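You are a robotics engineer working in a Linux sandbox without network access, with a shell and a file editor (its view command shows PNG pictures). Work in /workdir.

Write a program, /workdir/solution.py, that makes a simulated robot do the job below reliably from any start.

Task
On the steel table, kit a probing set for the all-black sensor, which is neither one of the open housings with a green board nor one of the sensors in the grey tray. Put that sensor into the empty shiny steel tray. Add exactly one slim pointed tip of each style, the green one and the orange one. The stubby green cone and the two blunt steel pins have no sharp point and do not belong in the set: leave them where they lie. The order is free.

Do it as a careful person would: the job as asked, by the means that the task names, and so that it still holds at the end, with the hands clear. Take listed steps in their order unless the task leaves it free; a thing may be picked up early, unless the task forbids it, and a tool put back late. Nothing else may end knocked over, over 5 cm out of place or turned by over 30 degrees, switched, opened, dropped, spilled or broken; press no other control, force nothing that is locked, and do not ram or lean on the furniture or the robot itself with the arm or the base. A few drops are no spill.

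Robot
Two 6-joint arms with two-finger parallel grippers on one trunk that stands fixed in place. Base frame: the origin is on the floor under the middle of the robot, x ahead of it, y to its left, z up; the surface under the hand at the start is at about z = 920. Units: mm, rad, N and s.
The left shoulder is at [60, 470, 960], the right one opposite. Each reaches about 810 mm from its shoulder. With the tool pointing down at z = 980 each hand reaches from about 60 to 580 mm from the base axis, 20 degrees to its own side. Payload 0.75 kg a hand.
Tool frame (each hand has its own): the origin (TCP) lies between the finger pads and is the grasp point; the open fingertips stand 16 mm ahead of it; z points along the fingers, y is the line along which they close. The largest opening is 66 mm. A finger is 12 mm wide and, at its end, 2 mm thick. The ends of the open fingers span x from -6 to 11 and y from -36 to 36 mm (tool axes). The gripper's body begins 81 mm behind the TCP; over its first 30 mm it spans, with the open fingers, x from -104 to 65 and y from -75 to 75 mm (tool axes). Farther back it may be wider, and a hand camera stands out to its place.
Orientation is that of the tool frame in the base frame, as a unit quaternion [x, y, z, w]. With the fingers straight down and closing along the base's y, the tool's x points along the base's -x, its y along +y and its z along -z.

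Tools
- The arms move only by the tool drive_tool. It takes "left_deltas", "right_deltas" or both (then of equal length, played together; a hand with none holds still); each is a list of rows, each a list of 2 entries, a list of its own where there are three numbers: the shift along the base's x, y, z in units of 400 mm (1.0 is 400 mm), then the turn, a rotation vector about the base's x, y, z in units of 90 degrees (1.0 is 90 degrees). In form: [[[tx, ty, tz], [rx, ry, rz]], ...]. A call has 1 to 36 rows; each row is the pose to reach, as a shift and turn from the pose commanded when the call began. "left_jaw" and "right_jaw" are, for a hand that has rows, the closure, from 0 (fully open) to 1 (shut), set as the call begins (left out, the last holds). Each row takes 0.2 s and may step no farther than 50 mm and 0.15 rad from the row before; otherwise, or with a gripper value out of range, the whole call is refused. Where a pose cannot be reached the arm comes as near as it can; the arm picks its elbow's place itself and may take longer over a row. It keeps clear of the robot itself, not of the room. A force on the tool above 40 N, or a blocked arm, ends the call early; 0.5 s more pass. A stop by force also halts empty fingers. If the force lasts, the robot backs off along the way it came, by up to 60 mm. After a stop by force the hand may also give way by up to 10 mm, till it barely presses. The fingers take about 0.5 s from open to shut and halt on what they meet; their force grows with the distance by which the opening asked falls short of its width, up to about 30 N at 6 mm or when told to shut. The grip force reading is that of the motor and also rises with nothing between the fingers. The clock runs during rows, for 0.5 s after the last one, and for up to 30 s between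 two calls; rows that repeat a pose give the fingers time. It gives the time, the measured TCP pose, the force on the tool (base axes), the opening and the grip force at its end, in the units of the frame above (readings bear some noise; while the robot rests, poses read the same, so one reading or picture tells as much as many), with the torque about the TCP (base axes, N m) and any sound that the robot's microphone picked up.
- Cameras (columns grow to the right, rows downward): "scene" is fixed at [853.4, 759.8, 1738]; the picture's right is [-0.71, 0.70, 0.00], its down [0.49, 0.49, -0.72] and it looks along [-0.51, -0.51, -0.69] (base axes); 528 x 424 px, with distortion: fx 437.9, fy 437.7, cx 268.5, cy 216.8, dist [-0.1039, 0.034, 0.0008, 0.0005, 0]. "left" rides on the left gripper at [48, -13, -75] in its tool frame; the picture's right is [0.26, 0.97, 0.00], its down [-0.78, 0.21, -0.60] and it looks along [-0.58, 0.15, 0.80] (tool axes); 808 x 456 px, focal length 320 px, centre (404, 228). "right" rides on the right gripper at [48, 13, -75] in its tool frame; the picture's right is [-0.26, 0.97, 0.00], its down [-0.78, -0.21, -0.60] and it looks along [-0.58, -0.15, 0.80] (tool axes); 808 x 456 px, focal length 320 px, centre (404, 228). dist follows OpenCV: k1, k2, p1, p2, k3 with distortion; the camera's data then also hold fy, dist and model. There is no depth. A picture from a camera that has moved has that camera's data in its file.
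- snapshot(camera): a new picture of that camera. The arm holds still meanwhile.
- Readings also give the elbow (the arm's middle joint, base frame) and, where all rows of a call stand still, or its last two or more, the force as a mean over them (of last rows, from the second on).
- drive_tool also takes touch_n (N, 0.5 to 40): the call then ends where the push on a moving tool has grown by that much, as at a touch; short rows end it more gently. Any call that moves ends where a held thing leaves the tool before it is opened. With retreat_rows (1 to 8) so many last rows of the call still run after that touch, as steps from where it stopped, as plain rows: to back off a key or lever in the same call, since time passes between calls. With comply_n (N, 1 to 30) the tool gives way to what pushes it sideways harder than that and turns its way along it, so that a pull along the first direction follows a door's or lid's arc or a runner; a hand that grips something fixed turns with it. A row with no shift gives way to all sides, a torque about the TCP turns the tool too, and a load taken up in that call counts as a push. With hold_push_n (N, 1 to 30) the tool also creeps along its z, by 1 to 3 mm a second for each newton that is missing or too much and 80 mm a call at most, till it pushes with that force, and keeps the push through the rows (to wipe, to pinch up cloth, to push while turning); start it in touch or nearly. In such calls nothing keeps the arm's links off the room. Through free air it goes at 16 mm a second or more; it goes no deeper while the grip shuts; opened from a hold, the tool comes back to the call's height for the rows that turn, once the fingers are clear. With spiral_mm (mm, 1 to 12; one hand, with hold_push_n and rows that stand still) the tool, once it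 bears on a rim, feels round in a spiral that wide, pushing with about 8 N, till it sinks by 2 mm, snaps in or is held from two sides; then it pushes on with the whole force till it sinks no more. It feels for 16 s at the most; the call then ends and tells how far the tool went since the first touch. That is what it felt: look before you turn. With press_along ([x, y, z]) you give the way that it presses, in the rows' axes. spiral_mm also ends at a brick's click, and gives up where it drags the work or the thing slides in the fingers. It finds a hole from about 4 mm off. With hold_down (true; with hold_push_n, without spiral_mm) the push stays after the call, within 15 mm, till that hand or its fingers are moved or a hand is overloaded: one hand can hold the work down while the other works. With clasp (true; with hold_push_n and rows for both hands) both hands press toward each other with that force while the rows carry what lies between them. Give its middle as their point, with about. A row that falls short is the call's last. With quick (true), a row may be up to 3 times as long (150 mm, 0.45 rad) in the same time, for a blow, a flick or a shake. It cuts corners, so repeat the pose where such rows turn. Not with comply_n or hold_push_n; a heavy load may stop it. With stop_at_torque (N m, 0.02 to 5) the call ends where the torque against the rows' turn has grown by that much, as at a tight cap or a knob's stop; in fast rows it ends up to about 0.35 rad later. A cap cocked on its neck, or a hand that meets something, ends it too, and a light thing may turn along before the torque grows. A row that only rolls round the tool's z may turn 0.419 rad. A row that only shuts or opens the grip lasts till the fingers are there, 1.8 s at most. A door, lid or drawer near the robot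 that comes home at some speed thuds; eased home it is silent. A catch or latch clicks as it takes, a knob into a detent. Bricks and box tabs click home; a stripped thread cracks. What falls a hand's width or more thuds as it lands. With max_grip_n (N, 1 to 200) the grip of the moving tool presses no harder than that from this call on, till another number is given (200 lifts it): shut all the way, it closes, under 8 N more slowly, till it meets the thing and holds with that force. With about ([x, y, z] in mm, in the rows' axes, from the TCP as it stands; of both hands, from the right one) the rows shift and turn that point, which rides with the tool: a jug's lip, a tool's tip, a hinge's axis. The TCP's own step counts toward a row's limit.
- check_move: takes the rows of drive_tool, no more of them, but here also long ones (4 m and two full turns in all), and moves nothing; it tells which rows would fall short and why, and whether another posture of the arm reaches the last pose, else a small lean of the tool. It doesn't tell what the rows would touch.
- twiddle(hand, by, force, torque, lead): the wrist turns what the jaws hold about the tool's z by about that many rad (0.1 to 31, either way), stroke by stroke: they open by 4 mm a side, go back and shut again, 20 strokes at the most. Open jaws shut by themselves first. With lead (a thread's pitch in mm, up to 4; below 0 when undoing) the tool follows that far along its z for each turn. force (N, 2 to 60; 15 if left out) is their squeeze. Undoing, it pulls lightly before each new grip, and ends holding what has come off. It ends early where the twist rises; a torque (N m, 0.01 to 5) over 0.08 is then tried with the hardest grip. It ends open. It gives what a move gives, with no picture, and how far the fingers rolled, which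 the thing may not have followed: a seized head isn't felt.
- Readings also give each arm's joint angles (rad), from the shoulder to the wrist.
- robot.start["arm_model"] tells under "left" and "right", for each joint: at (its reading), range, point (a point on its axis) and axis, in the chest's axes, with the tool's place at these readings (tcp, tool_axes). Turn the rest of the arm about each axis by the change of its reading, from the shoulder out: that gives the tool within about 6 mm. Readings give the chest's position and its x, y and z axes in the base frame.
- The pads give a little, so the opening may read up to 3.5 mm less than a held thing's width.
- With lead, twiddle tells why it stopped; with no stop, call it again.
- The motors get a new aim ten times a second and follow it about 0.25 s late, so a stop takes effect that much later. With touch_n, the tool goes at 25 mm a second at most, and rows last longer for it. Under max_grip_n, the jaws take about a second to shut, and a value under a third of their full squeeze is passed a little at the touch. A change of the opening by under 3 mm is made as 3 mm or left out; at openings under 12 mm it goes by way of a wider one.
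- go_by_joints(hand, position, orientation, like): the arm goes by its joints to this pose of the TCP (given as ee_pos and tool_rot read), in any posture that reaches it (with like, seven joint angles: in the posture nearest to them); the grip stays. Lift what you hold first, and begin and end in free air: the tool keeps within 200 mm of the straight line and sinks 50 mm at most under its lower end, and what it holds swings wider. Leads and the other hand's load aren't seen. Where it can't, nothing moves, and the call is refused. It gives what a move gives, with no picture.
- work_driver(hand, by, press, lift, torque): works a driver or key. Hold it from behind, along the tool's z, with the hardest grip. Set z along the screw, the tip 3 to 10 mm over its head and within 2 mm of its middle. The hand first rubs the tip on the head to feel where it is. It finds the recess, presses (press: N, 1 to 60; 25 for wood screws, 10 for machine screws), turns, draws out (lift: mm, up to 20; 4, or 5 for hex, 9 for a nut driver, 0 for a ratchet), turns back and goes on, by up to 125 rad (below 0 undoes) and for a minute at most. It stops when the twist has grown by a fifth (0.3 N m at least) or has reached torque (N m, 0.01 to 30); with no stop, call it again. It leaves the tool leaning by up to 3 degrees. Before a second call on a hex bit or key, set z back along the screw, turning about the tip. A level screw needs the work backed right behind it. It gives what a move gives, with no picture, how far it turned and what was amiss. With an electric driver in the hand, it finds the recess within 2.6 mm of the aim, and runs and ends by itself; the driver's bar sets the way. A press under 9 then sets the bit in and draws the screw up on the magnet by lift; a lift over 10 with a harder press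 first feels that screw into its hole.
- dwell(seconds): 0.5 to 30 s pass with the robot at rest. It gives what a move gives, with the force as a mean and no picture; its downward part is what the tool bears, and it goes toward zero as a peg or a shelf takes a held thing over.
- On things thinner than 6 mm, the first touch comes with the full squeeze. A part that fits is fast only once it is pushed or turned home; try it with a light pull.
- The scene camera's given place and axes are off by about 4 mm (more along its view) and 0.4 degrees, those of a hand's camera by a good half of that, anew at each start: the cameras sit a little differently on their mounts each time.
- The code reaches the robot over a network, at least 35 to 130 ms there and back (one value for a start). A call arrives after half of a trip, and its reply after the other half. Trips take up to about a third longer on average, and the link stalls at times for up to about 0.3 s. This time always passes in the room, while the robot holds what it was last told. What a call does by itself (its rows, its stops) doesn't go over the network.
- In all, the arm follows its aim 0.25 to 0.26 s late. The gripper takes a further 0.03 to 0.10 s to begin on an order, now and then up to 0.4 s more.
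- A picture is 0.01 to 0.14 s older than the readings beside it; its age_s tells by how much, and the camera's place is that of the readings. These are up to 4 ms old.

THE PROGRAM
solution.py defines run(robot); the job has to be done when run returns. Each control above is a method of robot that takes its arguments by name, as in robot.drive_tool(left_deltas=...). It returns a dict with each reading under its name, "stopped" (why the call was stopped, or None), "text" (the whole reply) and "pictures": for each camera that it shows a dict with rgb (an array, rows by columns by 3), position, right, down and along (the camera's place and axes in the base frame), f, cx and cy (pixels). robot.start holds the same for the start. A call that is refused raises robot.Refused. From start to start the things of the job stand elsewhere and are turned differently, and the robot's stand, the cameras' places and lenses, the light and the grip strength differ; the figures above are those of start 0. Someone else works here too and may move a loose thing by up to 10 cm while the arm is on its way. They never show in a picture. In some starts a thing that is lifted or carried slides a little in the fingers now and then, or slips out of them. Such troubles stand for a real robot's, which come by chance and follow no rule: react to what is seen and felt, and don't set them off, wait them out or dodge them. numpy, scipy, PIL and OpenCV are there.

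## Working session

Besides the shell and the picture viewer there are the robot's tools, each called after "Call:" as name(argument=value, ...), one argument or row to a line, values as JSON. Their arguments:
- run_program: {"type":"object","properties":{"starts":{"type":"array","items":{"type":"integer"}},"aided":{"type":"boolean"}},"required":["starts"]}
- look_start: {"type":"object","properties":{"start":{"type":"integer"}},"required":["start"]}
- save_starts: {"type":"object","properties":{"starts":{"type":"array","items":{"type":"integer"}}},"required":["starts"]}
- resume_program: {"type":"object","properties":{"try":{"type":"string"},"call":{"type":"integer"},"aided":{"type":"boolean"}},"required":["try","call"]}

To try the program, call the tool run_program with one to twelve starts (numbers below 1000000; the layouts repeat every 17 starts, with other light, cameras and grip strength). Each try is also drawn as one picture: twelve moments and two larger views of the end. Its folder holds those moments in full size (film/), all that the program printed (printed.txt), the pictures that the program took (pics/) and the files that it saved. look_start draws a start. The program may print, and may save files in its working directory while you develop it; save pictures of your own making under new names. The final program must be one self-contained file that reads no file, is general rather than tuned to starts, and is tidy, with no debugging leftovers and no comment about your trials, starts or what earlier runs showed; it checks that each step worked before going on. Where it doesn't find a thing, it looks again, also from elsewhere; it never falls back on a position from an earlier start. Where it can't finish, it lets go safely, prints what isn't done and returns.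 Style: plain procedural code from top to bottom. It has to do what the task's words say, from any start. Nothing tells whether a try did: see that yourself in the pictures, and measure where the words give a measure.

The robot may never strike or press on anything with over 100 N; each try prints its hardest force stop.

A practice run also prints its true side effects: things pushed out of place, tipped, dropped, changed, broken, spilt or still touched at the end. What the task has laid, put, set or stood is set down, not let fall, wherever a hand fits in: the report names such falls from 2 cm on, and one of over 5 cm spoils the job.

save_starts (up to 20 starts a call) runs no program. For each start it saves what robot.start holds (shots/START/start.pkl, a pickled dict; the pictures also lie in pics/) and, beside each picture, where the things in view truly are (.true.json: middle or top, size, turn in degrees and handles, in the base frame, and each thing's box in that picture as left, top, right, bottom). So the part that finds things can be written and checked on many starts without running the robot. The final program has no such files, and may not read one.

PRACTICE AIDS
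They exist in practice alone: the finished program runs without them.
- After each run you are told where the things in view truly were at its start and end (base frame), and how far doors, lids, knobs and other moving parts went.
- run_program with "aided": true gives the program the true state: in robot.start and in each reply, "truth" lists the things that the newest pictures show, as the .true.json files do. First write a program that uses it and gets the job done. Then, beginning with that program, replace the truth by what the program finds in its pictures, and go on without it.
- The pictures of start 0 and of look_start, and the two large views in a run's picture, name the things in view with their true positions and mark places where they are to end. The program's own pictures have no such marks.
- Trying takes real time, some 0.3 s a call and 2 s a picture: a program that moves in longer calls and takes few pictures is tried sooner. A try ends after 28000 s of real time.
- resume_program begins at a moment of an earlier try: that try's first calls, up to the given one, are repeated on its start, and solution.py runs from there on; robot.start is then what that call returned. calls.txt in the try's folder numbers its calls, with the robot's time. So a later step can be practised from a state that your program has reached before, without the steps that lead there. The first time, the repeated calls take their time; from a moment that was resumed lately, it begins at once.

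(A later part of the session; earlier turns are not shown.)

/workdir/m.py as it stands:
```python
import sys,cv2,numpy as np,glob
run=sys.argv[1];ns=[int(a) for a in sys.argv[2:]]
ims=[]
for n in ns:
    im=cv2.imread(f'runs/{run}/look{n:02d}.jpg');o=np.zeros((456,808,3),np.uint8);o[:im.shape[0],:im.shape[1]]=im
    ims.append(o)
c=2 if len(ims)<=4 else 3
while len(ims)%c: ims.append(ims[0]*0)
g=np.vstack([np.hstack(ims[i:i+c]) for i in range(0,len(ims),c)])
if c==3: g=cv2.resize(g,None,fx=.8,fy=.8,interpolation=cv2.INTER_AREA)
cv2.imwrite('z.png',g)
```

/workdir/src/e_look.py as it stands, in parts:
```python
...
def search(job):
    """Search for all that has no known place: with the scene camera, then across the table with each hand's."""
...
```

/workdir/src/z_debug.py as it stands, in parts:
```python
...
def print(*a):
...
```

Call:
run_program(
  starts=[1018,1019,1020,1021,1022,1023],
)

```text
start 1018: the program ran to its end; ended at 328 s after 178 calls; force stops 0; side effects: none; picture: runs/016_start1018/film.png
truly, at the start (base frame, mm): pressure sensor middle [619.0, 207.0, 957.0], turned 179.0 degrees; steel tray middle [460.0, 50.0, 945.0], turned 0.0 degrees; dosing nozzle middle [510.0, -117.0, 927.0], turned 0.0 degrees; dosing nozzle middle [410.0, -117.0, 927.0], turned 0.0 degrees; tumbling cone middle [664.0, 99.0, 932.0], turned 119.0 degrees; eight millimetre gauge pin middle [631.0, -113.0, 925.0], turned 0.0 degrees; nine millimetre gauge pin middle [371.0, 277.0, 926.0], turned 0.0 degrees
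truly, at the end (base frame, mm): pressure sensor middle [502.0, 57.0, 961.0], turned 139.0 degrees; steel tray middle [463.0, 48.0, 945.0], turned 0.0 degrees; dosing nozzle middle [450.0, 19.0, 931.0], turned 36.0 degrees; dosing nozzle middle [395.0, 10.0, 931.0], turned 3.0 degrees; tumbling cone middle [664.0, 99.0, 932.0], turned 119.0 degrees; eight millimetre gauge pin middle [631.0, -113.0, 925.0], turned 0.0 degrees; nine millimetre gauge pin middle [371.0, 277.0, 926.0], turned 0.0 degrees; returned sensor middle [590.0, -560.0, 961.0], turned 1.0 degrees; staked housing middle [590.0, -385.0, 937.0], turned -95.0 degrees; returned sensor middle [710.0, -560.0, 961.0], turned 2.0 degrees; incoming tray middle [710.0, -560.0, 930.0], turned 0.0 degrees
TEST drop orange tip offset -50 [435.  13. 920.]
STOP left stopped in row 10 (left hand): the held thing left the tool; the commanded pose is now the measured one 202.5
SLIPPED sensor [ 420.  171. 1069.]
STOP left stopped in row 6 (left hand): the held thing left the tool; the commanded pose is now the measured one 242.8
SLIPPED sensor [ 446.  205. 1061.]
END [1, 2, 4] looks 57 clock 328.4 force 33 cpu 38 [[-68.0, -46.0], [-6.0, -32.0], [41.0, 17.0]]

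start 1019: the program ran to its end; ended at 354 s after 179 calls; force stops 0; side effects: none; picture: runs/016_start1019/film.png
truly, at the start (base frame, mm): pressure sensor middle [645.0, 291.0, 957.0], turned -123.0 degrees; steel tray middle [366.0, 11.0, 945.0], turned 99.0 degrees; dosing nozzle middle [510.0, -167.0, 927.0], turned 0.0 degrees; dosing nozzle middle [410.0, -167.0, 927.0], turned 0.0 degrees; tumbling cone middle [531.0, -63.0, 932.0], turned -122.0 degrees; eight millimetre gauge pin middle [631.0, -163.0, 925.0], turned 0.0 degrees; nine millimetre gauge pin middle [371.0, 227.0, 926.0], turned 0.0 degrees
truly, at the end (base frame, mm): pressure sensor middle [336.0, 6.0, 961.0], turned -155.0 degrees; steel tray middle [354.0, -13.0, 945.0], turned 112.0 degrees; dosing nozzle middle [446.0, -32.0, 931.0], turned 22.0 degrees; dosing nozzle middle [288.0, -59.0, 931.0], turned -158.0 degrees; tumbling cone middle [531.0, -63.0, 932.0], turned -122.0 degrees; eight millimetre gauge pin middle [631.0, -163.0, 925.0], turned 0.0 degrees; nine millimetre gauge pin middle [371.0, 227.0, 926.0], turned 0.0 degrees; staked housing middle [590.0, -435.0, 937.0], turned -95.0 degrees; returned sensor middle [590.0, -610.0, 961.0], turned 1.0 degrees; returned sensor middle [710.0, -610.0, 961.0], turned 2.0 degrees
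TEST drop orange tip offset -37 [439. -59. 920.]
TRAY MOVED -0.19283033723240273 [ 0.8  19.76  0.  ]
END [1, 7, 1] looks 63 clock 354.3 force 32 cpu 14 [[-42.0, 79.0], [30.0, 7.0]]
Not seen in the tray: orange tip

start 1020: the program ran to its end; ended at 186 s after 107 calls; force stops 0; side effects: none; picture: runs/016_start1020/film.png
truly, at the start (base frame, mm): pressure sensor middle [656.0, 286.0, 957.0], turned -84.0 degrees; steel tray middle [355.0, 0.0, 945.0], turned 165.0 degrees; dosing nozzle middle [510.0, -167.0, 927.0], turned 0.0 degrees; dosing nozzle middle [410.0, -167.0, 927.0], turned 0.0 degrees; tumbling cone middle [684.0, 46.0, 932.0], turned 23.0 degrees; eight millimetre gauge pin middle [631.0, -163.0, 925.0], turned 0.0 degrees; nine millimetre gauge pin middle [371.0, 227.0, 926.0], turned 0.0 degrees
truly, at the end (base frame, mm): pressure sensor middle [377.0, 14.0, 961.0], turned -134.0 degrees; steel tray middle [350.0, 6.0, 945.0], turned 165.0 degrees; dosing nozzle middle [308.0, 61.0, 931.0], turned 164.0 degrees; dosing nozzle middle [305.0, -6.0, 931.0], turned -29.0 degrees; tumbling cone middle [684.0, 46.0, 932.0], turned 23.0 degrees; eight millimetre gauge pin middle [631.0, -163.0, 925.0], turned 0.0 degrees; nine millimetre gauge pin middle [371.0, 227.0, 926.0], turned 0.0 degrees; staked housing middle [590.0, -435.0, 937.0], turned -95.0 degrees; returned sensor middle [590.0, -610.0, 961.0], turned 1.0 degrees; returned sensor middle [710.0, -610.0, 961.0], turned 2.0 degrees
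TEST drop orange tip offset -38 [372. -60. 920.]
END [1, 2, 1] looks 33 clock 185.5 force 31 cpu 8 [[39.0, 33.0], [52.0, -23.0], [-31.0, -10.0]]

start 1021: the program ran to its end; ended at 201 s after 113 calls; force stops 0; side effects: none; picture: runs/016_start1021/film.png
truly, at the start (base frame, mm): pressure sensor middle [623.0, 149.0, 957.0], turned -175.0 degrees; steel tray middle [330.0, -14.0, 945.0], turned -8.0 degrees; dosing nozzle middle [510.0, -217.0, 927.0], turned 0.0 degrees; dosing nozzle middle [410.0, -217.0, 927.0], turned 0.0 degrees; tumbling cone middle [706.0, 11.0, 932.0], turned -169.0 degrees; eight millimetre gauge pin middle [631.0, -213.0, 925.0], turned 0.0 degrees; nine millimetre gauge pin middle [371.0, 177.0, 926.0], turned 0.0 degrees
truly, at the end (base frame, mm): pressure sensor middle [294.0, -22.0, 961.0], turned 171.0 degrees; steel tray middle [335.0, -6.0, 945.0], turned -7.0 degrees; dosing nozzle middle [357.0, 11.0, 931.0], turned -34.0 degrees; dosing nozzle middle [354.0, -14.0, 931.0], turned 100.0 degrees; tumbling cone middle [706.0, 11.0, 932.0], turned -169.0 degrees; eight millimetre gauge pin middle [631.0, -213.0, 925.0], turned 0.0 degrees; nine millimetre gauge pin middle [371.0, 177.0, 926.0], turned 0.0 degrees; staked housing middle [590.0, -485.0, 937.0], turned -95.0 degrees; returned sensor middle [590.0, -660.0, 961.0], turned 1.0 degrees; staked housing middle [730.0, -515.0, 937.0], turned -94.0 degrees
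TEST drop orange tip offset -8 [428. -71. 920.]
END [1, 2, 1] looks 34 clock 200.8 force 30 cpu 11 [[-36.0, -3.0], [-30.0, -36.0], [32.0, 14.0]]

start 1022: the program ran to its end; ended at 324 s after 176 calls; force stops 0; side effects: none; picture: runs/016_start1022/film.png
truly, at the start (base frame, mm): pressure sensor middle [663.0, 250.0, 957.0], turned -40.0 degrees; steel tray middle [452.0, -33.0, 945.0], turned -169.0 degrees; dosing nozzle middle [510.0, -217.0, 927.0], turned 0.0 degrees; dosing nozzle middle [410.0, -217.0, 927.0], turned 0.0 degrees; tumbling cone middle [661.0, -81.0, 932.0], turned -144.0 degrees; eight millimetre gauge pin middle [631.0, -213.0, 925.0], turned 0.0 degrees; nine millimetre gauge pin middle [371.0, 177.0, 926.0], turned 0.0 degrees
truly, at the end (base frame, mm): pressure sensor middle [486.0, -26.0, 970.0], turned -78.0 degrees; steel tray middle [453.0, -49.0, 945.0], turned -171.0 degrees; dosing nozzle middle [462.0, -3.0, 931.0], turned -34.0 degrees; dosing nozzle middle [413.0, -74.0, 931.0], turned -3.0 degrees; tumbling cone middle [661.0, -81.0, 932.0], turned -144.0 degrees; eight millimetre gauge pin middle [631.0, -213.0, 925.0], turned 0.0 degrees; nine millimetre gauge pin middle [371.0, 177.0, 926.0], turned 0.0 degrees; staked housing middle [590.0, -485.0, 937.0], turned -95.0 degrees; returned sensor middle [590.0, -660.0, 961.0], turned 1.0 degrees; staked housing middle [730.0, -515.0, 937.0], turned -94.0 degrees; returned sensor middle [710.0, -660.0, 961.0], turned 2.0 degrees
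TEST drop orange tip offset -10 [ 476. -119.  920.]
END [1, 7, 1] looks 65 clock 323.5 force 28 cpu 13 [[-47.0, -19.0], [38.0, 33.0]]
Not seen in the tray: orange tip

start 1023: the program ran to its end; ended at 188 s after 108 calls; force stops 0; side effects: none; picture: runs/016_start1023/film.png
truly, at the start (base frame, mm): pressure sensor middle [605.0, 283.0, 957.0], turned -83.0 degrees; steel tray middle [345.0, -55.0, 945.0], turned 8.0 degrees; dosing nozzle middle [510.0, -217.0, 927.0], turned 0.0 degrees; dosing nozzle middle [410.0, -217.0, 927.0], turned 0.0 degrees; tumbling cone middle [732.0, -205.0, 932.0], turned -177.0 degrees; eight millimetre gauge pin middle [631.0, -213.0, 925.0], turned 0.0 degrees; nine millimetre gauge pin middle [371.0, 177.0, 926.0], turned 0.0 degrees
truly, at the end (base frame, mm): pressure sensor middle [295.0, -35.0, 961.0], turned -145.0 degrees; steel tray middle [341.0, -26.0, 945.0], turned 10.0 degrees; dosing nozzle middle [373.0, -19.0, 931.0], turned 12.0 degrees; dosing nozzle middle [412.0, -33.0, 931.0], turned -8.0 degrees; tumbling cone middle [732.0, -205.0, 932.0], turned -177.0 degrees; eight millimetre gauge pin middle [631.0, -213.0, 925.0], turned 0.0 degrees; staked housing middle [590.0, -485.0, 937.0], turned -95.0 degrees; returned sensor middle [590.0, -660.0, 961.0], turned 1.0 degrees; staked housing middle [730.0, -515.0, 937.0], turned -94.0 degrees
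TEST drop orange tip offset -63 [360. -77. 920.]
END [1, 2, 1] looks 35 clock 187.5 force 34 cpu 11 [[66.0, -1.0], [29.0, 43.0], [-48.0, 28.0]]
```

```bash
cd /workdir && sed -n '/TEST drop/,$p' runs/016_start1019/log.txt | grep -v "force\|twist\|move . .. \[ 330" | sed 's/stretch.*gap/gap/' | cut -c1-135 | head -75
```

```text
TEST drop orange tip offset -37 [439. -59. 920.]
   move r 4 [ 433.  -67. 1045.] miss [-1.  -0.9  0.2] [-0.1  0.1 -0. ] gap 60.4
  let go 0.0 [ 432.  -67. 1047.]
   move r 5 [ 431.  -67. 1092.] miss [-1.4 -0.6  1.3] [-0.  0. -0.] gap 26.9
   move r 8 [ 411.  -85. 1045.] miss [1.  0.3 1.8] [ 0.3 -0.3  0.1] gap 66.0
  look 15 t=79 right orange tip: NONE 0.65/1.00/0.00 0.45/1.00/0.00 0.38/1.00/0.00
   move r 11 [ 423. -126. 1080.] miss [ 0.  -0.6 -2.7] [-0.2  0.2 -0.3] gap 66.0
  look 16 t=82 right orange tip: NONE 0.43/1.00/0.00 0.42/0.88/0.00 0.41/0.83/0.00
   move r 21 [ 366.  -67. 1080.] miss [0.6 0.8 0.6] [ 0.5 -0.1  0.3] gap 66.0
  look 17 t=88 right orange tip: NONE 
=== kit orange tip 2
  look 18 t=92 wide orange tip: [450.5 -51.  928. ] yaw -42 tilt 0.0 score 0.45 share 1.00
   move r 16 [ 420.  -77. 1045.] miss [-0.9 -1.   0. ] [-0.4  0.3 -0. ] gap 66.0
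  look 19 t=96 right orange tip: NONE 0.75/1.00/0.00 0.74/1.00/0.00 0.74/1.00/0.00
   move r 12 [ 439. -126. 1080.] miss [ 0.1 -1.5 -1.1] [-0.4 -0.   0.1] gap 66.0
  look 20 t=100 right orange tip: [455.7 -27.9 919.5] yaw 125 tilt 2.0 score 0.79 share 1.00 moved [  5.2  23.1 -12.5]
  grasp [456. -23. 941.] lean 24.0 cost 9.7 [0. 0. 0.] 0
   move r 6 [ 459.  -41. 1016.] miss [-0.2  0.3  1.4] [ 0.1 -0.3  0.1] gap 66.0
   move r 4 [459. -41. 987.] miss [0.2 1.8 2.4] [ 0.3 -0.2 -0.1] gap 66.0
  look 21 t=105 right orange tip: NONE 0.58/0.93/0.00 0.36/1.00/0.00 0.36/1.00/0.00
   move r 4 [ 459.  -39. 1016.] miss [-0.6  0.1 -0.7] [-0.2  0.3  0.2] gap 66.0
   move r 15 [ 419.  -58. 1045.] miss [0.  0.5 0.2] [-0.   0.1 -0.2] gap 66.0
  look 22 t=112 right orange tip: [457.2 -36.6 941.6] yaw 125 tilt 1.2 score 0.86 share 1.00 moved [  1.3 -14.2   9.6]
  grasp [458. -44. 938.] lean 24.0 cost 9.8 [0. 0. 0.] 0
   move r 23 [ 464.  -61. 1015.] miss [ 0.1  0.2 -1.2] [ 0.1 -0.1  0.1] gap 66.0
   move r 3 [464. -61. 984.] miss [ 1.4 -1.5 -2.4] [-0.2  0.3 -0.3] gap 66.0
  look 23 t=123 right orange tip: [455.9 -40.9 931.3] yaw 125 tilt 0.1 score 1.01 share 0.82 moved [ 0.  -2.5 -0.7]
   move r 5 [458. -47. 945.] miss [0.3 1.9 4.4] [ 0.4 -0.3 -0.2] gap 40.0
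  look 24 t=125 right orange tip: [455.7 -41.  933.1] yaw 125 tilt 0.1 score 1.00 share 0.90 moved [-0.2 -0.1  1.1]
  off at grasp [-3.  -1.1  2.3] True
   move r 4 [458. -47. 938.] miss [-1.3  5.   7.8] [ 1.3  0.2 -0.9] gap 39.7
  gripped orange tip 18.1 [-1.  -1.  10.3]
   move r 7 [ 458.  -44. 1037.] miss [ 1.6 -1.4  0. ] [ 0.1 -0.2 -0.3] gap 18.1
   move r 23 [ 314.  -71. 1037.] miss [-0.3 -0.6 -1.6] [-0.1  0.3 -0.3] gap 17.9
  look 25 t=143 right tray: NONE 0.16/0.46/0.00 0.16/0.46/0.00 0.15/0.45/0.00
   move r 15 [ 356. -103. 1047.] miss [ 0.6 -0.7  1.1] [ 0.1 -0.2  0.1] gap 18.0
  look 26 t=147 right tray: NONE 0.21/0.47/0.00 0.21/0.47/0.00 0.21/0.46/0.00
   move r 26 [ 254.  -47. 1057.] miss [-1.1  0.1 -1.3] [ 0.3  0.9 -0.2] gap 18.0
  look 27 t=154 right tray: NONE 0.17/0.53/0.00 0.16/0.53/0.00 0.16/0.58/0.00
   move r 14 [ 285. -107. 1067.] miss [-1.2 -1.1 -2.2] [ 0.1  0.7 -0.4] gap 18.0
  look 28 t=158 right tray: NONE 0.18/0.53/0.00 0.17/0.57/0.00 0.17/0.54/0.00
   move r 10 [ 310. -138. 1077.] miss [-0.7 -0.9 -1.3] [-0.3 -0.1  0.1] gap 18.0
  look 29 t=161 right tray: NONE 0.17/0.51/0.00 0.17/0.61/0.00 0.17/0.49/0.00
   move r 30 [ 458.  -44. 1037.] miss [ 1.2 -0.3 -0.4] [ 0.2 -0.5  0.3] gap 18.0
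   move r 5 [458. -44. 972.] miss [-1.1 -2.4 -7. ] [-1.1  0.2 -0.3] gap 18.0
   move r 5 [458. -44. 939.] miss [1.9 1.9 6.3] [ 1.2 -0.7  0.5] gap 17.9
  set down at [1.9 1.9 3.3] 3 17.9
  let go 17.9 [460. -42. 945.]
   move r 6 [ 460.  -42. 1015.] miss [ 0.9 -1.6  1.5] [-0.3 -0.3 -0.4] gap 26.9
   move r 24 [ 425.  -69. 1045.] miss [ 0.9 -0.1 -1.1] [-0.5 -0.4  0.4] gap 65.9
  look 30 t=186 right orange tip: NONE 0.46/1.00/0.00 0.46/1.00/0.00 0.45/1.00/0.00
   move r 12 [ 446. -121. 1080.] miss [-2.2  0.4 -2.3] [-0.4  0.4  0.1] gap 65.9
  look 31 t=189 right orange tip: NONE 0.40/1.00/0.00 0.40/1.00/0.00 0.40/1.00/0.00
   move r 22 [ 357.  -42. 1080.] miss [ 0.4 -0.3 -0.5] [ 0.4 -0.  -0.2] gap 65.9
  look 32 t=195 right orange tip: NONE 0.25/1.00/0.00 0.25/1.00/0.00 0.21/1.00/0.00
=== kit orange tip 3
  look 33 t=200 wide orange tip: [454.1 -56.3 928. ] yaw 103 tilt 0.0 score 0.77 share 1.00
   move r 16 [ 297.  -73. 1080.] miss [-1.  -0.3  0.1] [-0.1  0.2  0.3] gap 65.9
  look 34 t=204 right tray: [361.2  -7.2 920.4] yaw 111 tilt 3.7 score 0.60 share 0.69 moved [ -7.9 -15.4   0.4]
TRAY MOVED -0.19283033723240273 [ 0.8  19.76  0.  ]
   move r 7 [ 417.  -76. 1045.] miss [ 2.6 -0.6 -0.1] [ 0.1 -0.2  0.1] gap 65.9
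  look 35 t=206 right orange tip: NONE 0.45/1.00/0.00 0.45/1.00/0.00 0.45/1.00/0.00
   move r 12 [ 439. -120. 1080.] miss [ 0.2 -1.2  3.8] [-0.  -0.2  0.2] gap 65.9
  look 36 t=210 right orange tip: NONE 0.46/1.00/0.00 0.46/1.00/0.00 0.46/1.00/0.00
   move r 22 [ 359.  -49. 1080.] miss [ 0.3 -0.1  2.3] [ 0.3 -0.3 -0.1] gap 65.9
  look 37 t=216 right orange tip: NONE 0.12/1.00/0.00 0.11/1.00/0.00 0.07/1.00/0.00
=== kit sensor 1
   move l 16 [ 284.   84. 1080.] miss [ 1.  -3.   0.1] [-0.1  0.3 -0.1] gap 66.0
  look 38 t=224 left tray: [363.1 -20.6 919.9] yaw 111 tilt 3.1 score 0.63 share 0.72 moved [  8.  -21.8  -0.1]
   move l 14 [ 563.  302. 1090.] miss [-3.5  1.2 -1.6] [ 0.   0.9 -0.2] gap 66.0
  look 39 t=228 left sensor: [647.3 313.7 918.6] yaw -125 tilt 1.1 score 0.76 share 1.00 moved [-1.6 28.  -1.4]
  grasp [646. 311. 987.] lean 33.0 cost 0.0 [ 0  0 59] 2
   move l 10 [ 584.  334. 1035.] miss [-2.   2.2  2.7] [ 0.3 -0.  -0.4] gap 66.0
  look 40 t=233 left sensor: [647.5 305.4 921.3] yaw -127 tilt 0.9 score 0.72 share 0.90 moved [-0.4 -5.2  1.3]
   move l 8 [646. 304. 987.] miss [-0.7  2.2 -1.8] [0.  0.4 0.2] gap 43.0
```

```bash
cd /workdir && sed -n '/TEST drop/,$p' runs/016_start1022/log.txt | grep -v "force\|twist\|   move" | cut -c1-135 | head -75
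```

```text
TEST drop orange tip offset -10 [ 476. -119.  920.]
  let go 0.0 [ 467. -123. 1052.]
  look 15 t=78 right orange tip: [517.6 -89.7 931.5] yaw 30 tilt 0.1 score 1.02 share 1.00 moved [48.1 32.  -0.5]
=== kit orange tip 2
  look 16 t=80 right orange tip: [519.1 -90.4 932.3] yaw 30 tilt 0.1 score 1.02 share 1.00 moved [ 1.4 -0.7  0.3]
  grasp [519. -89. 940.] lean 24.0 cost 19.9 [0. 0. 0.] 0
  look 17 t=87 right orange tip: [519.5 -92.2 930.1] yaw 32 tilt 0.4 score 1.00 share 1.00 moved [ 0.5 -1.7 -1.9]
  look 18 t=89 right orange tip: [523.7 -94.7 931.7] yaw 32 tilt 0.1 score 0.97 share 1.00 moved [ 3.8 -2.6 -0.3]
  off at grasp [-3.  -4.8  3.7] True
  gripped orange tip 13.7 [ 2.3 -1.5  9.2]
  look 19 t=98 right tray: [468.4 -71.2 921.1] yaw 8 tilt 0.7 score 0.67 share 0.47 moved [ 12.2 -28.5   1.1]
  place [ 9. 27. 21.] lean 24.0 tilt 0.0 cost 18.5
  look 20 t=102 right tray: [453.4 -44.7 921.8] yaw 13 tilt 1.4 score 0.84 share 0.29 moved [-2.9 -2.1  1.8]
  set down at [1.1 1.4 1. ] 3 13.7
  let go 13.7 [461. -13. 942.]
  look 21 t=111 right orange tip: [459.9  -6.4 934.8] yaw 54 tilt 0.5 score 1.00 share 1.00 moved [-2.9  6.   2.8]
=== kit sensor 1
  look 22 t=122 left tray: [445.1 -50.2 920.9] yaw 8 tilt 3.8 score 0.73 share 0.68 moved [-11.1  -7.6   0.9]
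  look 23 t=125 left sensor: [670.3 250.6 919. ] yaw -38 tilt 1.8 score 0.73 share 1.00 moved [ 7.2 12.5 -1. ]
  grasp [666. 256. 987.] lean 38.0 cost 0.2 [ 0  0 59] 2
  look 24 t=130 left sensor: [669.5 258.5 919.9] yaw -37 tilt 1.3 score 0.72 share 1.00 moved [ 1.2  2.9 -0.1]
  look 25 t=133 left sensor: [665.3 256.3 920.3] yaw -37 tilt 0.6 score 0.71 share 0.51 moved [-1.7 -2.3  0.3]
  off at grasp [-0.7 -5.1 -0.6] True
  gripped sensor 17.6 [ 2.1 -4.7  7.5]
  look 26 t=140 left tray: [461.  -36.7 916.4] yaw 12 tilt 0.6 score 0.66 share 0.17 moved [ 4.8  6.  -3.6]
  place [27. -9. 74.] lean 41.0 tilt 5.0 cost 4.4
  look 27 t=144 left tray: NONE 0.25/0.28/0.00 0.24/0.27/0.00 0.17/0.20/0.00
  look 28 t=149 left tray: [444.3 -25.  916.1] yaw 11 tilt 0.4 score 0.55 share 0.14 moved [-11.9  17.6  -3.9]
  place [36. -9. 70.] lean 37.0 tilt 0.0 cost 1.5
  look 29 t=154 left tray: NONE 0.24/0.32/0.00 0.00/0.00/0.00 0.00/0.00/0.00
  set down at [ 0.8 -0.3 17.1] 3 17.9
  let go 17.9 [ 494.  -45. 1007.]
  look 30 t=164 left sensor: [491.9 -41.8 934.6] yaw -75 tilt 2.1 score 0.52 share 1.00 moved [-4.8  7.8 10.6]
=== check
  look 31 t=173 right sensor: [485.7  -3.9 916.2] yaw -84 tilt 0.8 score 0.49 share 1.00 moved [-6.7 32.3 -7.8]
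  look 32 t=175 right orange tip: NONE 
  look 33 t=179 right orange tip: NONE 
  look 34 t=185 right orange tip: NONE 0.72/1.00/0.00 0.71/1.00/0.00 0.66/1.00/0.00
  look 35 t=188 right green tip: [413.3 -69.9 930.8] yaw 89 tilt 0.1 score 0.98 share 1.00 moved [-1.  14.6 -1.2]
=== kit orange tip 3
  look 36 t=194 wide orange tip: NONE 0.36/1.00/0.00 0.26/1.00/0.00 0.23/1.00/0.00
  look 37 t=196 wide ?: NONE 
  look 38 t=199 wide orange tip: [472.8 -48.9 898.7] yaw 20 tilt 3.5 score 0.61 share 1.00
  look 39 t=206 right orange tip: NONE 
  look 40 t=209 right orange tip: NONE 
  look 41 t=216 right orange tip: NONE 0.51/0.85/0.00 0.51/0.86/0.00 0.44/1.00/0.00
=== kit orange tip 4
  look 42 t=220 wide orange tip: NONE 0.35/1.00/0.00 0.27/1.00/0.00 0.22/1.00/0.00
  look 43 t=222 wide ?: NONE 
  look 44 t=225 wide orange tip: [469.5 -44.2 902.8] yaw 21 tilt 3.0 score 0.63 share 1.00
  look 45 t=232 right orange tip: NONE 
  look 46 t=235 right orange tip: NONE 
  look 47 t=241 right orange tip: NONE 0.51/0.91/0.00 0.45/1.00/0.00 0.44/1.00/0.00
=== kit orange tip 5
  look 48 t=246 wide orange tip: NONE 0.36/1.00/0.00 0.25/1.00/0.00 0.23/1.00/0.00
  look 49 t=248 wide ?: NONE 
  look 50 t=250 wide orange tip: [473.1 -49.9 898.2] yaw 22 tilt 3.5 score 0.64 share 1.00
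  look 51 t=258 right orange tip: NONE 
  look 52 t=261 right orange tip: NONE 
  look 53 t=267 right orange tip: NONE 0.48/0.92/0.00 0.48/0.92/0.00 0.46/1.00/0.00
=== kit orange tip 6
  look 54 t=272 wide orange tip: NONE 0.33/1.00/0.00 0.24/1.00/0.00 0.22/1.00/0.00
  look 55 t=274 wide ?: NONE 
  look 56 t=276 wide orange tip: [469.2 -43.6 903.8] yaw 20 tilt 2.9 score 0.62 share 1.00
  look 57 t=284 right orange tip: NONE 
  look 58 t=287 right orange tip: NONE 
  look 59 t=293 right orange tip: NONE 0.50/0.91/0.00 0.50/0.92/0.00 0.46/1.00/0.00
=== kit orange tip 7
  look 60 t=298 wide orange tip: NONE 0.36/1.00/0.00 0.26/1.00/0.00 0.23/1.00/0.00
  look 61 t=300 wide ?: NONE 
  look 62 t=302 wide orange tip: [473.1 -50.3 896.8] yaw 24 tilt 3.7 score 0.64 share 1.00
  look 63 t=310 right orange tip: NONE 
  look 64 t=313 right orange tip: NONE 
  look 65 t=319 right orange tip: NONE 0.57/0.78/0.00 0.42/1.00/0.00 0.42/1.00/0.00
Not seen in the tray: orange tip
```

```bash
cd /workdir && python m.py 016_start1019 15 19 22 24 25 27 30 35 36 && cp z.png z1.png && python m.py 016_start1022 18 19 20 21 26 27 28 30 34
```

```text
(no output)
```

View /workdir/z1.png

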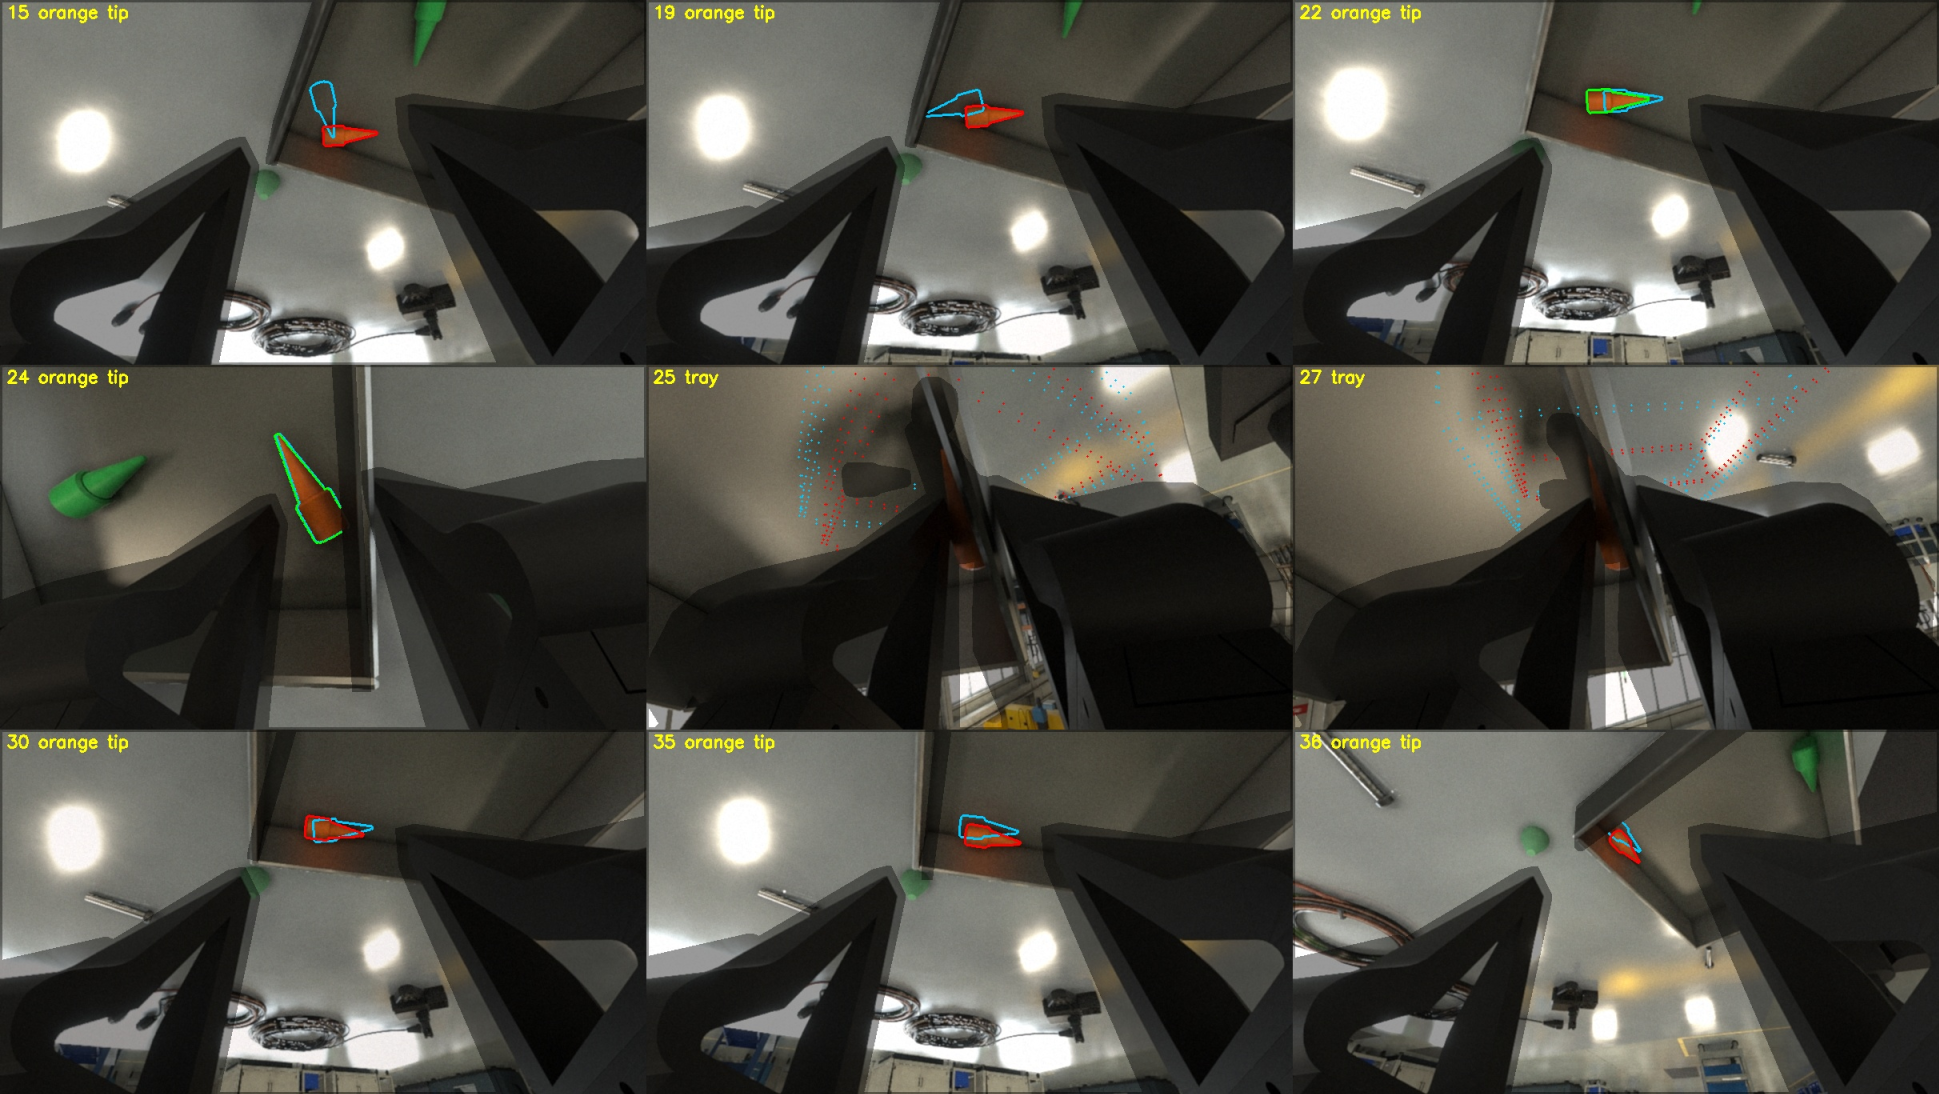

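View /workdir/z.png

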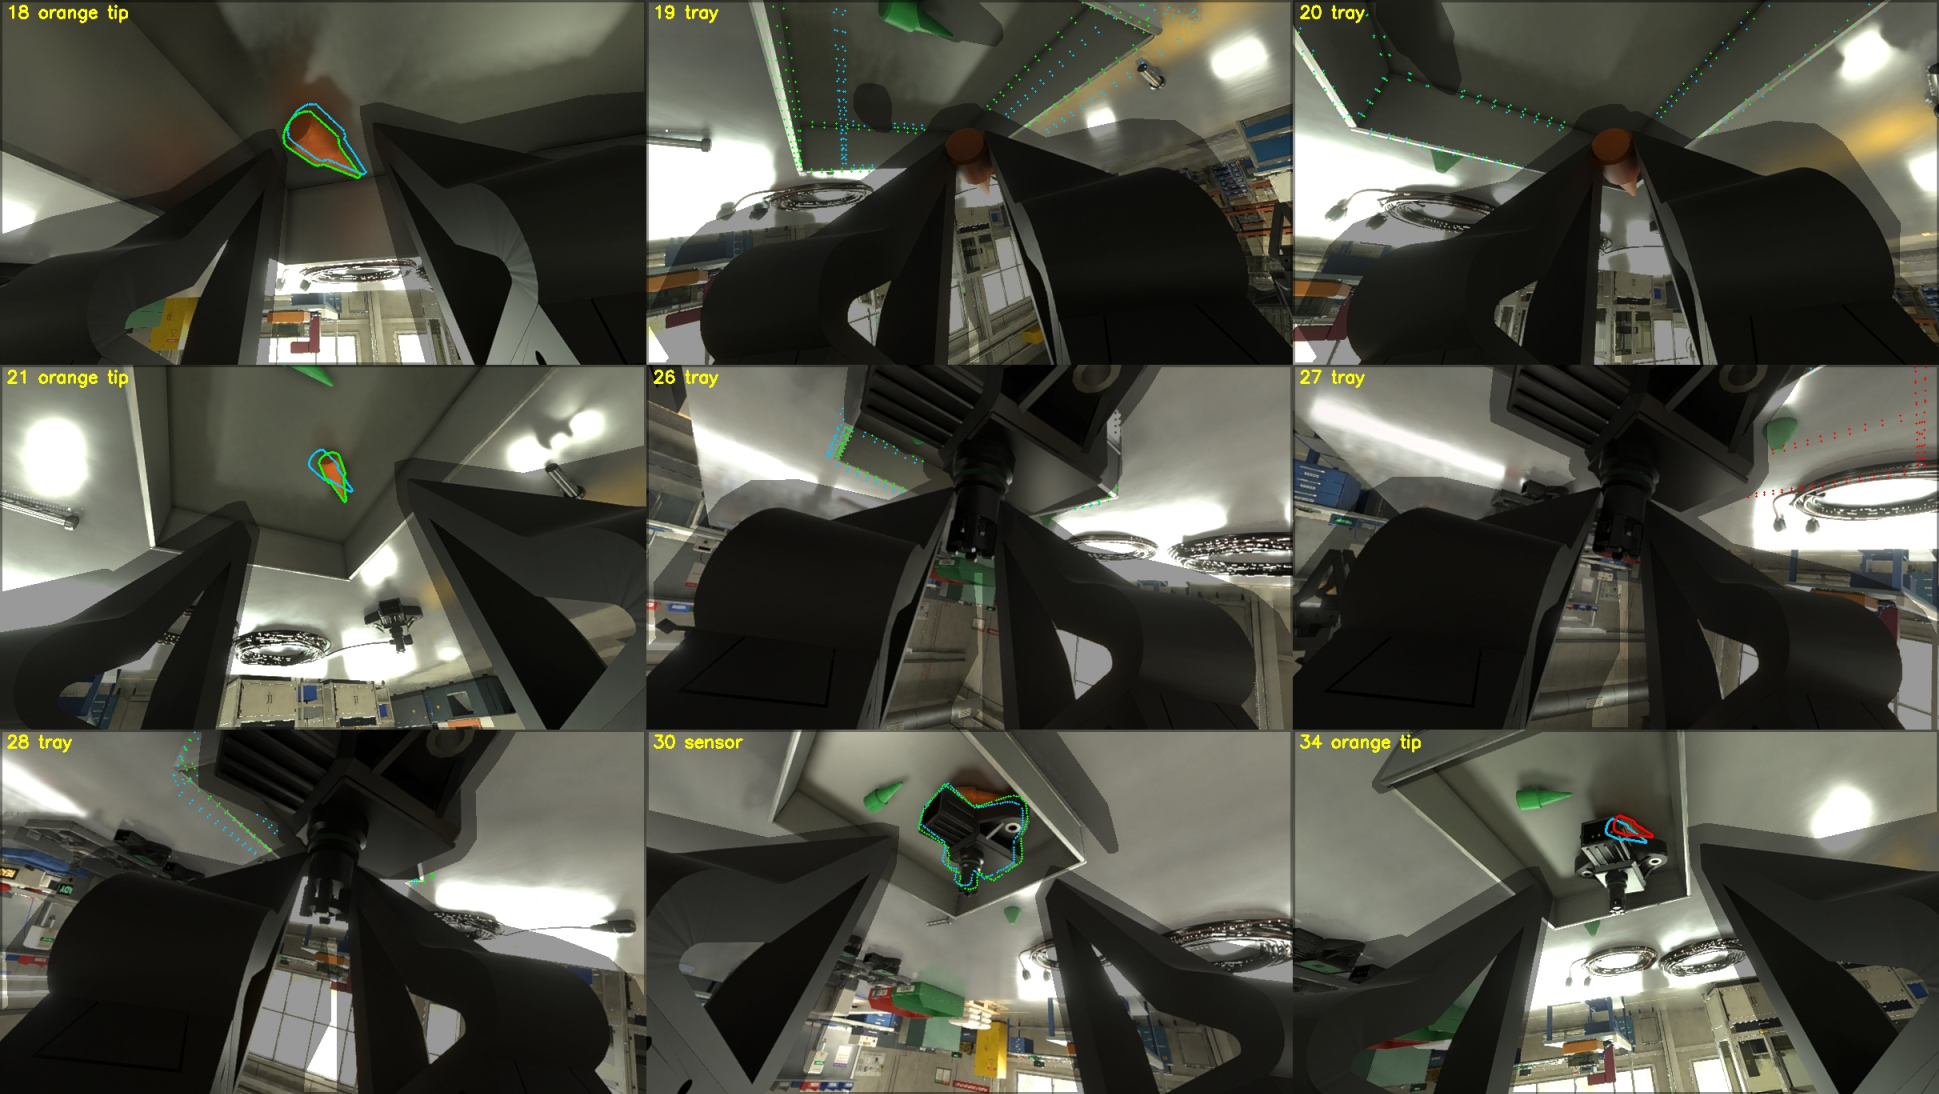

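```bash
cd /workdir && ls runs/013_start31 | grep -v look; cat > t30.py <<'E'
import re,sys,numpy as np,glob
# truth typed from the run replies: sensor x,y ; tray x,y,yaw
T={'013':{31:(359,-104,390,-120,6),32:(507,63,459,52,0),33:(348,40,366,11,99),34:(384,4,357,0,166),35:(291,-14,326,-12,-9),36:(480,-34,449,-36,-168),37:(303,-68,343,-57,7),38:(416,58,381,69,-12),39:(418,139,412,110,-67),40:(459,-63,424,-67,-168),41:(432,-77,396,-87,0),42:(428,60,401,42,-109)},
'015':{1010:(411,-61,396,-84,0),1011:(421,57,400,41,-109),1012:(470,-24,489,-71,87),1013:(370,19,371,-14,-68),1014:(470,49,423,38,162),1015:(499,33,446,32,-28),1016:(434,109,384,106,-170),1017:(363,-131,389,-125,6)},
'016':{1018:(502,57,463,48,0),1019:(336,6,354,-13,112),1020:(377,14,350,6,165),1021:(294,-22,335,-6,-7),1022:(486,-26,453,-49,-171),1023:(295,-35,341,-26,10)}}
for r in T:
  for s,(x,y,tx,ty,a) in T[r].items():
    L=open(f'runs/{r}_start{s}/log.txt').read();L=L[L.rindex('gripped sensor'):];L=L[:L.index('let go')]
    p=np.array(re.findall(r'place \[(.*?)\]',L)[-1].split(),float)[:2]
    a=np.radians(a);q=np.array([[np.cos(a),np.sin(a)],[-np.sin(a),np.cos(a)]])@[x-tx,y-ty]
    e=min((q-p,-q-p),key=np.linalg.norm)
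    looks=[]
    for l in L.split('\n'):
        if 'look' in l:
            m=re.search(r'score (\S+) share (\S+) moved \[(.*)\]',l)
            looks.append(f"{m[1]}/{m[2]}/{np.linalg.norm(np.array(m[3].split(),float)[:2]):2.0f}" if m else 'NONE '+l.split('NONE')[1].split()[0][:9])
    print(r,s,'err',round(np.linalg.norm(e)),'dz',re.findall(r'set down at \[(.*?)\]',L)[-1].split()[-1],looks)
E
python t30.py; grep -h "set down" runs/01[356]*/log.txt | sed 's/.*\[//;s/\]//' | awk '$5<15{print $3}' | sort -n | awk '{a[NR]=$1} END{print "tips dz",a[1],a[2],a[int(NR/2)],a[NR-2],a[NR-1],a[NR],NR}'
```

```text
calls.txt
film
film.png
log.txt
moves.pkl
pics
printed.txt
solution.py
013 31 err 7 dz 7. ['0.77/0.27/ 7', '0.75/0.24/ 2']
013 32 err 8 dz 1.7 ['0.60/0.18/10', 'NONE 0.20/0.33', 'NONE 0.68/0.09', 'NONE 0.70/0.09', '0.83/0.07/ 1', 'NONE 0.19/0.33']
013 33 err 7 dz -1.3 ['0.68/0.29/ 4', '0.79/0.26/ 1']
013 34 err 2 dz 1.4 ['0.67/0.27/10', '0.77/0.10/ 2']
013 35 err 2 dz -0.3 ['0.67/0.33/10', '0.84/0.21/ 3']
013 36 err 6 dz 7.2 ['0.66/0.24/10', 'NONE 0.28/0.28', '0.70/0.13/ 7', 'NONE 0.22/0.31']
013 37 err 8 dz 4.9 ['0.80/0.33/ 5', '0.86/0.23/ 0']
013 38 err 10 dz -4. ['0.74/0.20/ 9', 'NONE 0.26/0.12', '0.77/0.16/ 9', 'NONE 0.30/0.12']
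013 39 err 12 dz -1.2 ['0.73/0.30/ 3', 'NONE 0.52/0.13', '0.67/0.41/ 3', 'NONE 0.52/0.12']
013 40 err 3 dz 8.8 ['0.56/0.22/ 6', 'NONE 0.21/0.32', '0.55/0.19/ 7', 'NONE 0.16/0.15']
013 41 err 12 dz -2.2 ['0.61/0.30/24', 'NONE 0.21/0.30', '0.71/0.18/ 5', 'NONE 0.18/0.38']
013 42 err 2 dz 2. ['0.72/0.30/ 8', '0.80/0.22/ 2']
015 1010 err 18 dz -3.1 ['NONE 0.53/0.24', '0.71/0.34/27', 'NONE 0.66/0.08']
015 1011 err 8 dz 2.6 ['0.70/0.30/ 7', '0.82/0.19/ 4']
015 1012 err 6 dz 2.4 ['NONE 0.53/0.13', '0.77/0.18/14', '0.64/0.30/11']
015 1013 err 6 dz 1.8 ['0.76/0.11/ 2', '0.83/0.16/ 5']
015 1014 err 9 dz -0.8 ['0.64/0.13/ 7', 'NONE 0.14/0.36', 'NONE 0.12/0.37', 'NONE 0.53/0.07', 'NONE 0.38/0.44', 'NONE 0.11/0.38']
015 1015 err 13 dz 1.2 ['0.80/0.17/ 5', 'NONE 0.28/0.21', '0.75/0.18/ 8', 'NONE 0.18/0.09']
015 1016 err 7 dz 2.3 ['0.65/0.26/ 4', '0.79/0.18/ 3']
015 1017 err 10 dz 0.6 ['0.68/0.17/ 7', '0.81/0.17/ 1']
016 1018 err 9 dz 3.4 ['0.66/0.24/ 4', 'NONE 0.55/0.07', '0.71/0.13/ 5', 'NONE 0.25/0.09']
016 1019 err 12 dz 8.9 ['0.69/0.23/10', '0.72/0.19/ 3']
016 1020 err 6 dz 1.2 ['0.66/0.27/12', '0.80/0.12/ 1']
016 1021 err 4 dz -3.5 ['0.68/0.32/15', '0.82/0.22/ 4']
016 1022 err 27 dz 17.1 ['0.66/0.17/ 8', 'NONE 0.25/0.28', '0.55/0.14/21', 'NONE 0.24/0.32']
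016 1023 err 2 dz 5.9 ['0.75/0.35/22', '0.80/0.28/ 7']
tips dz -1.3 -0.7 1.9 4.7 5.1 6.2 51
```

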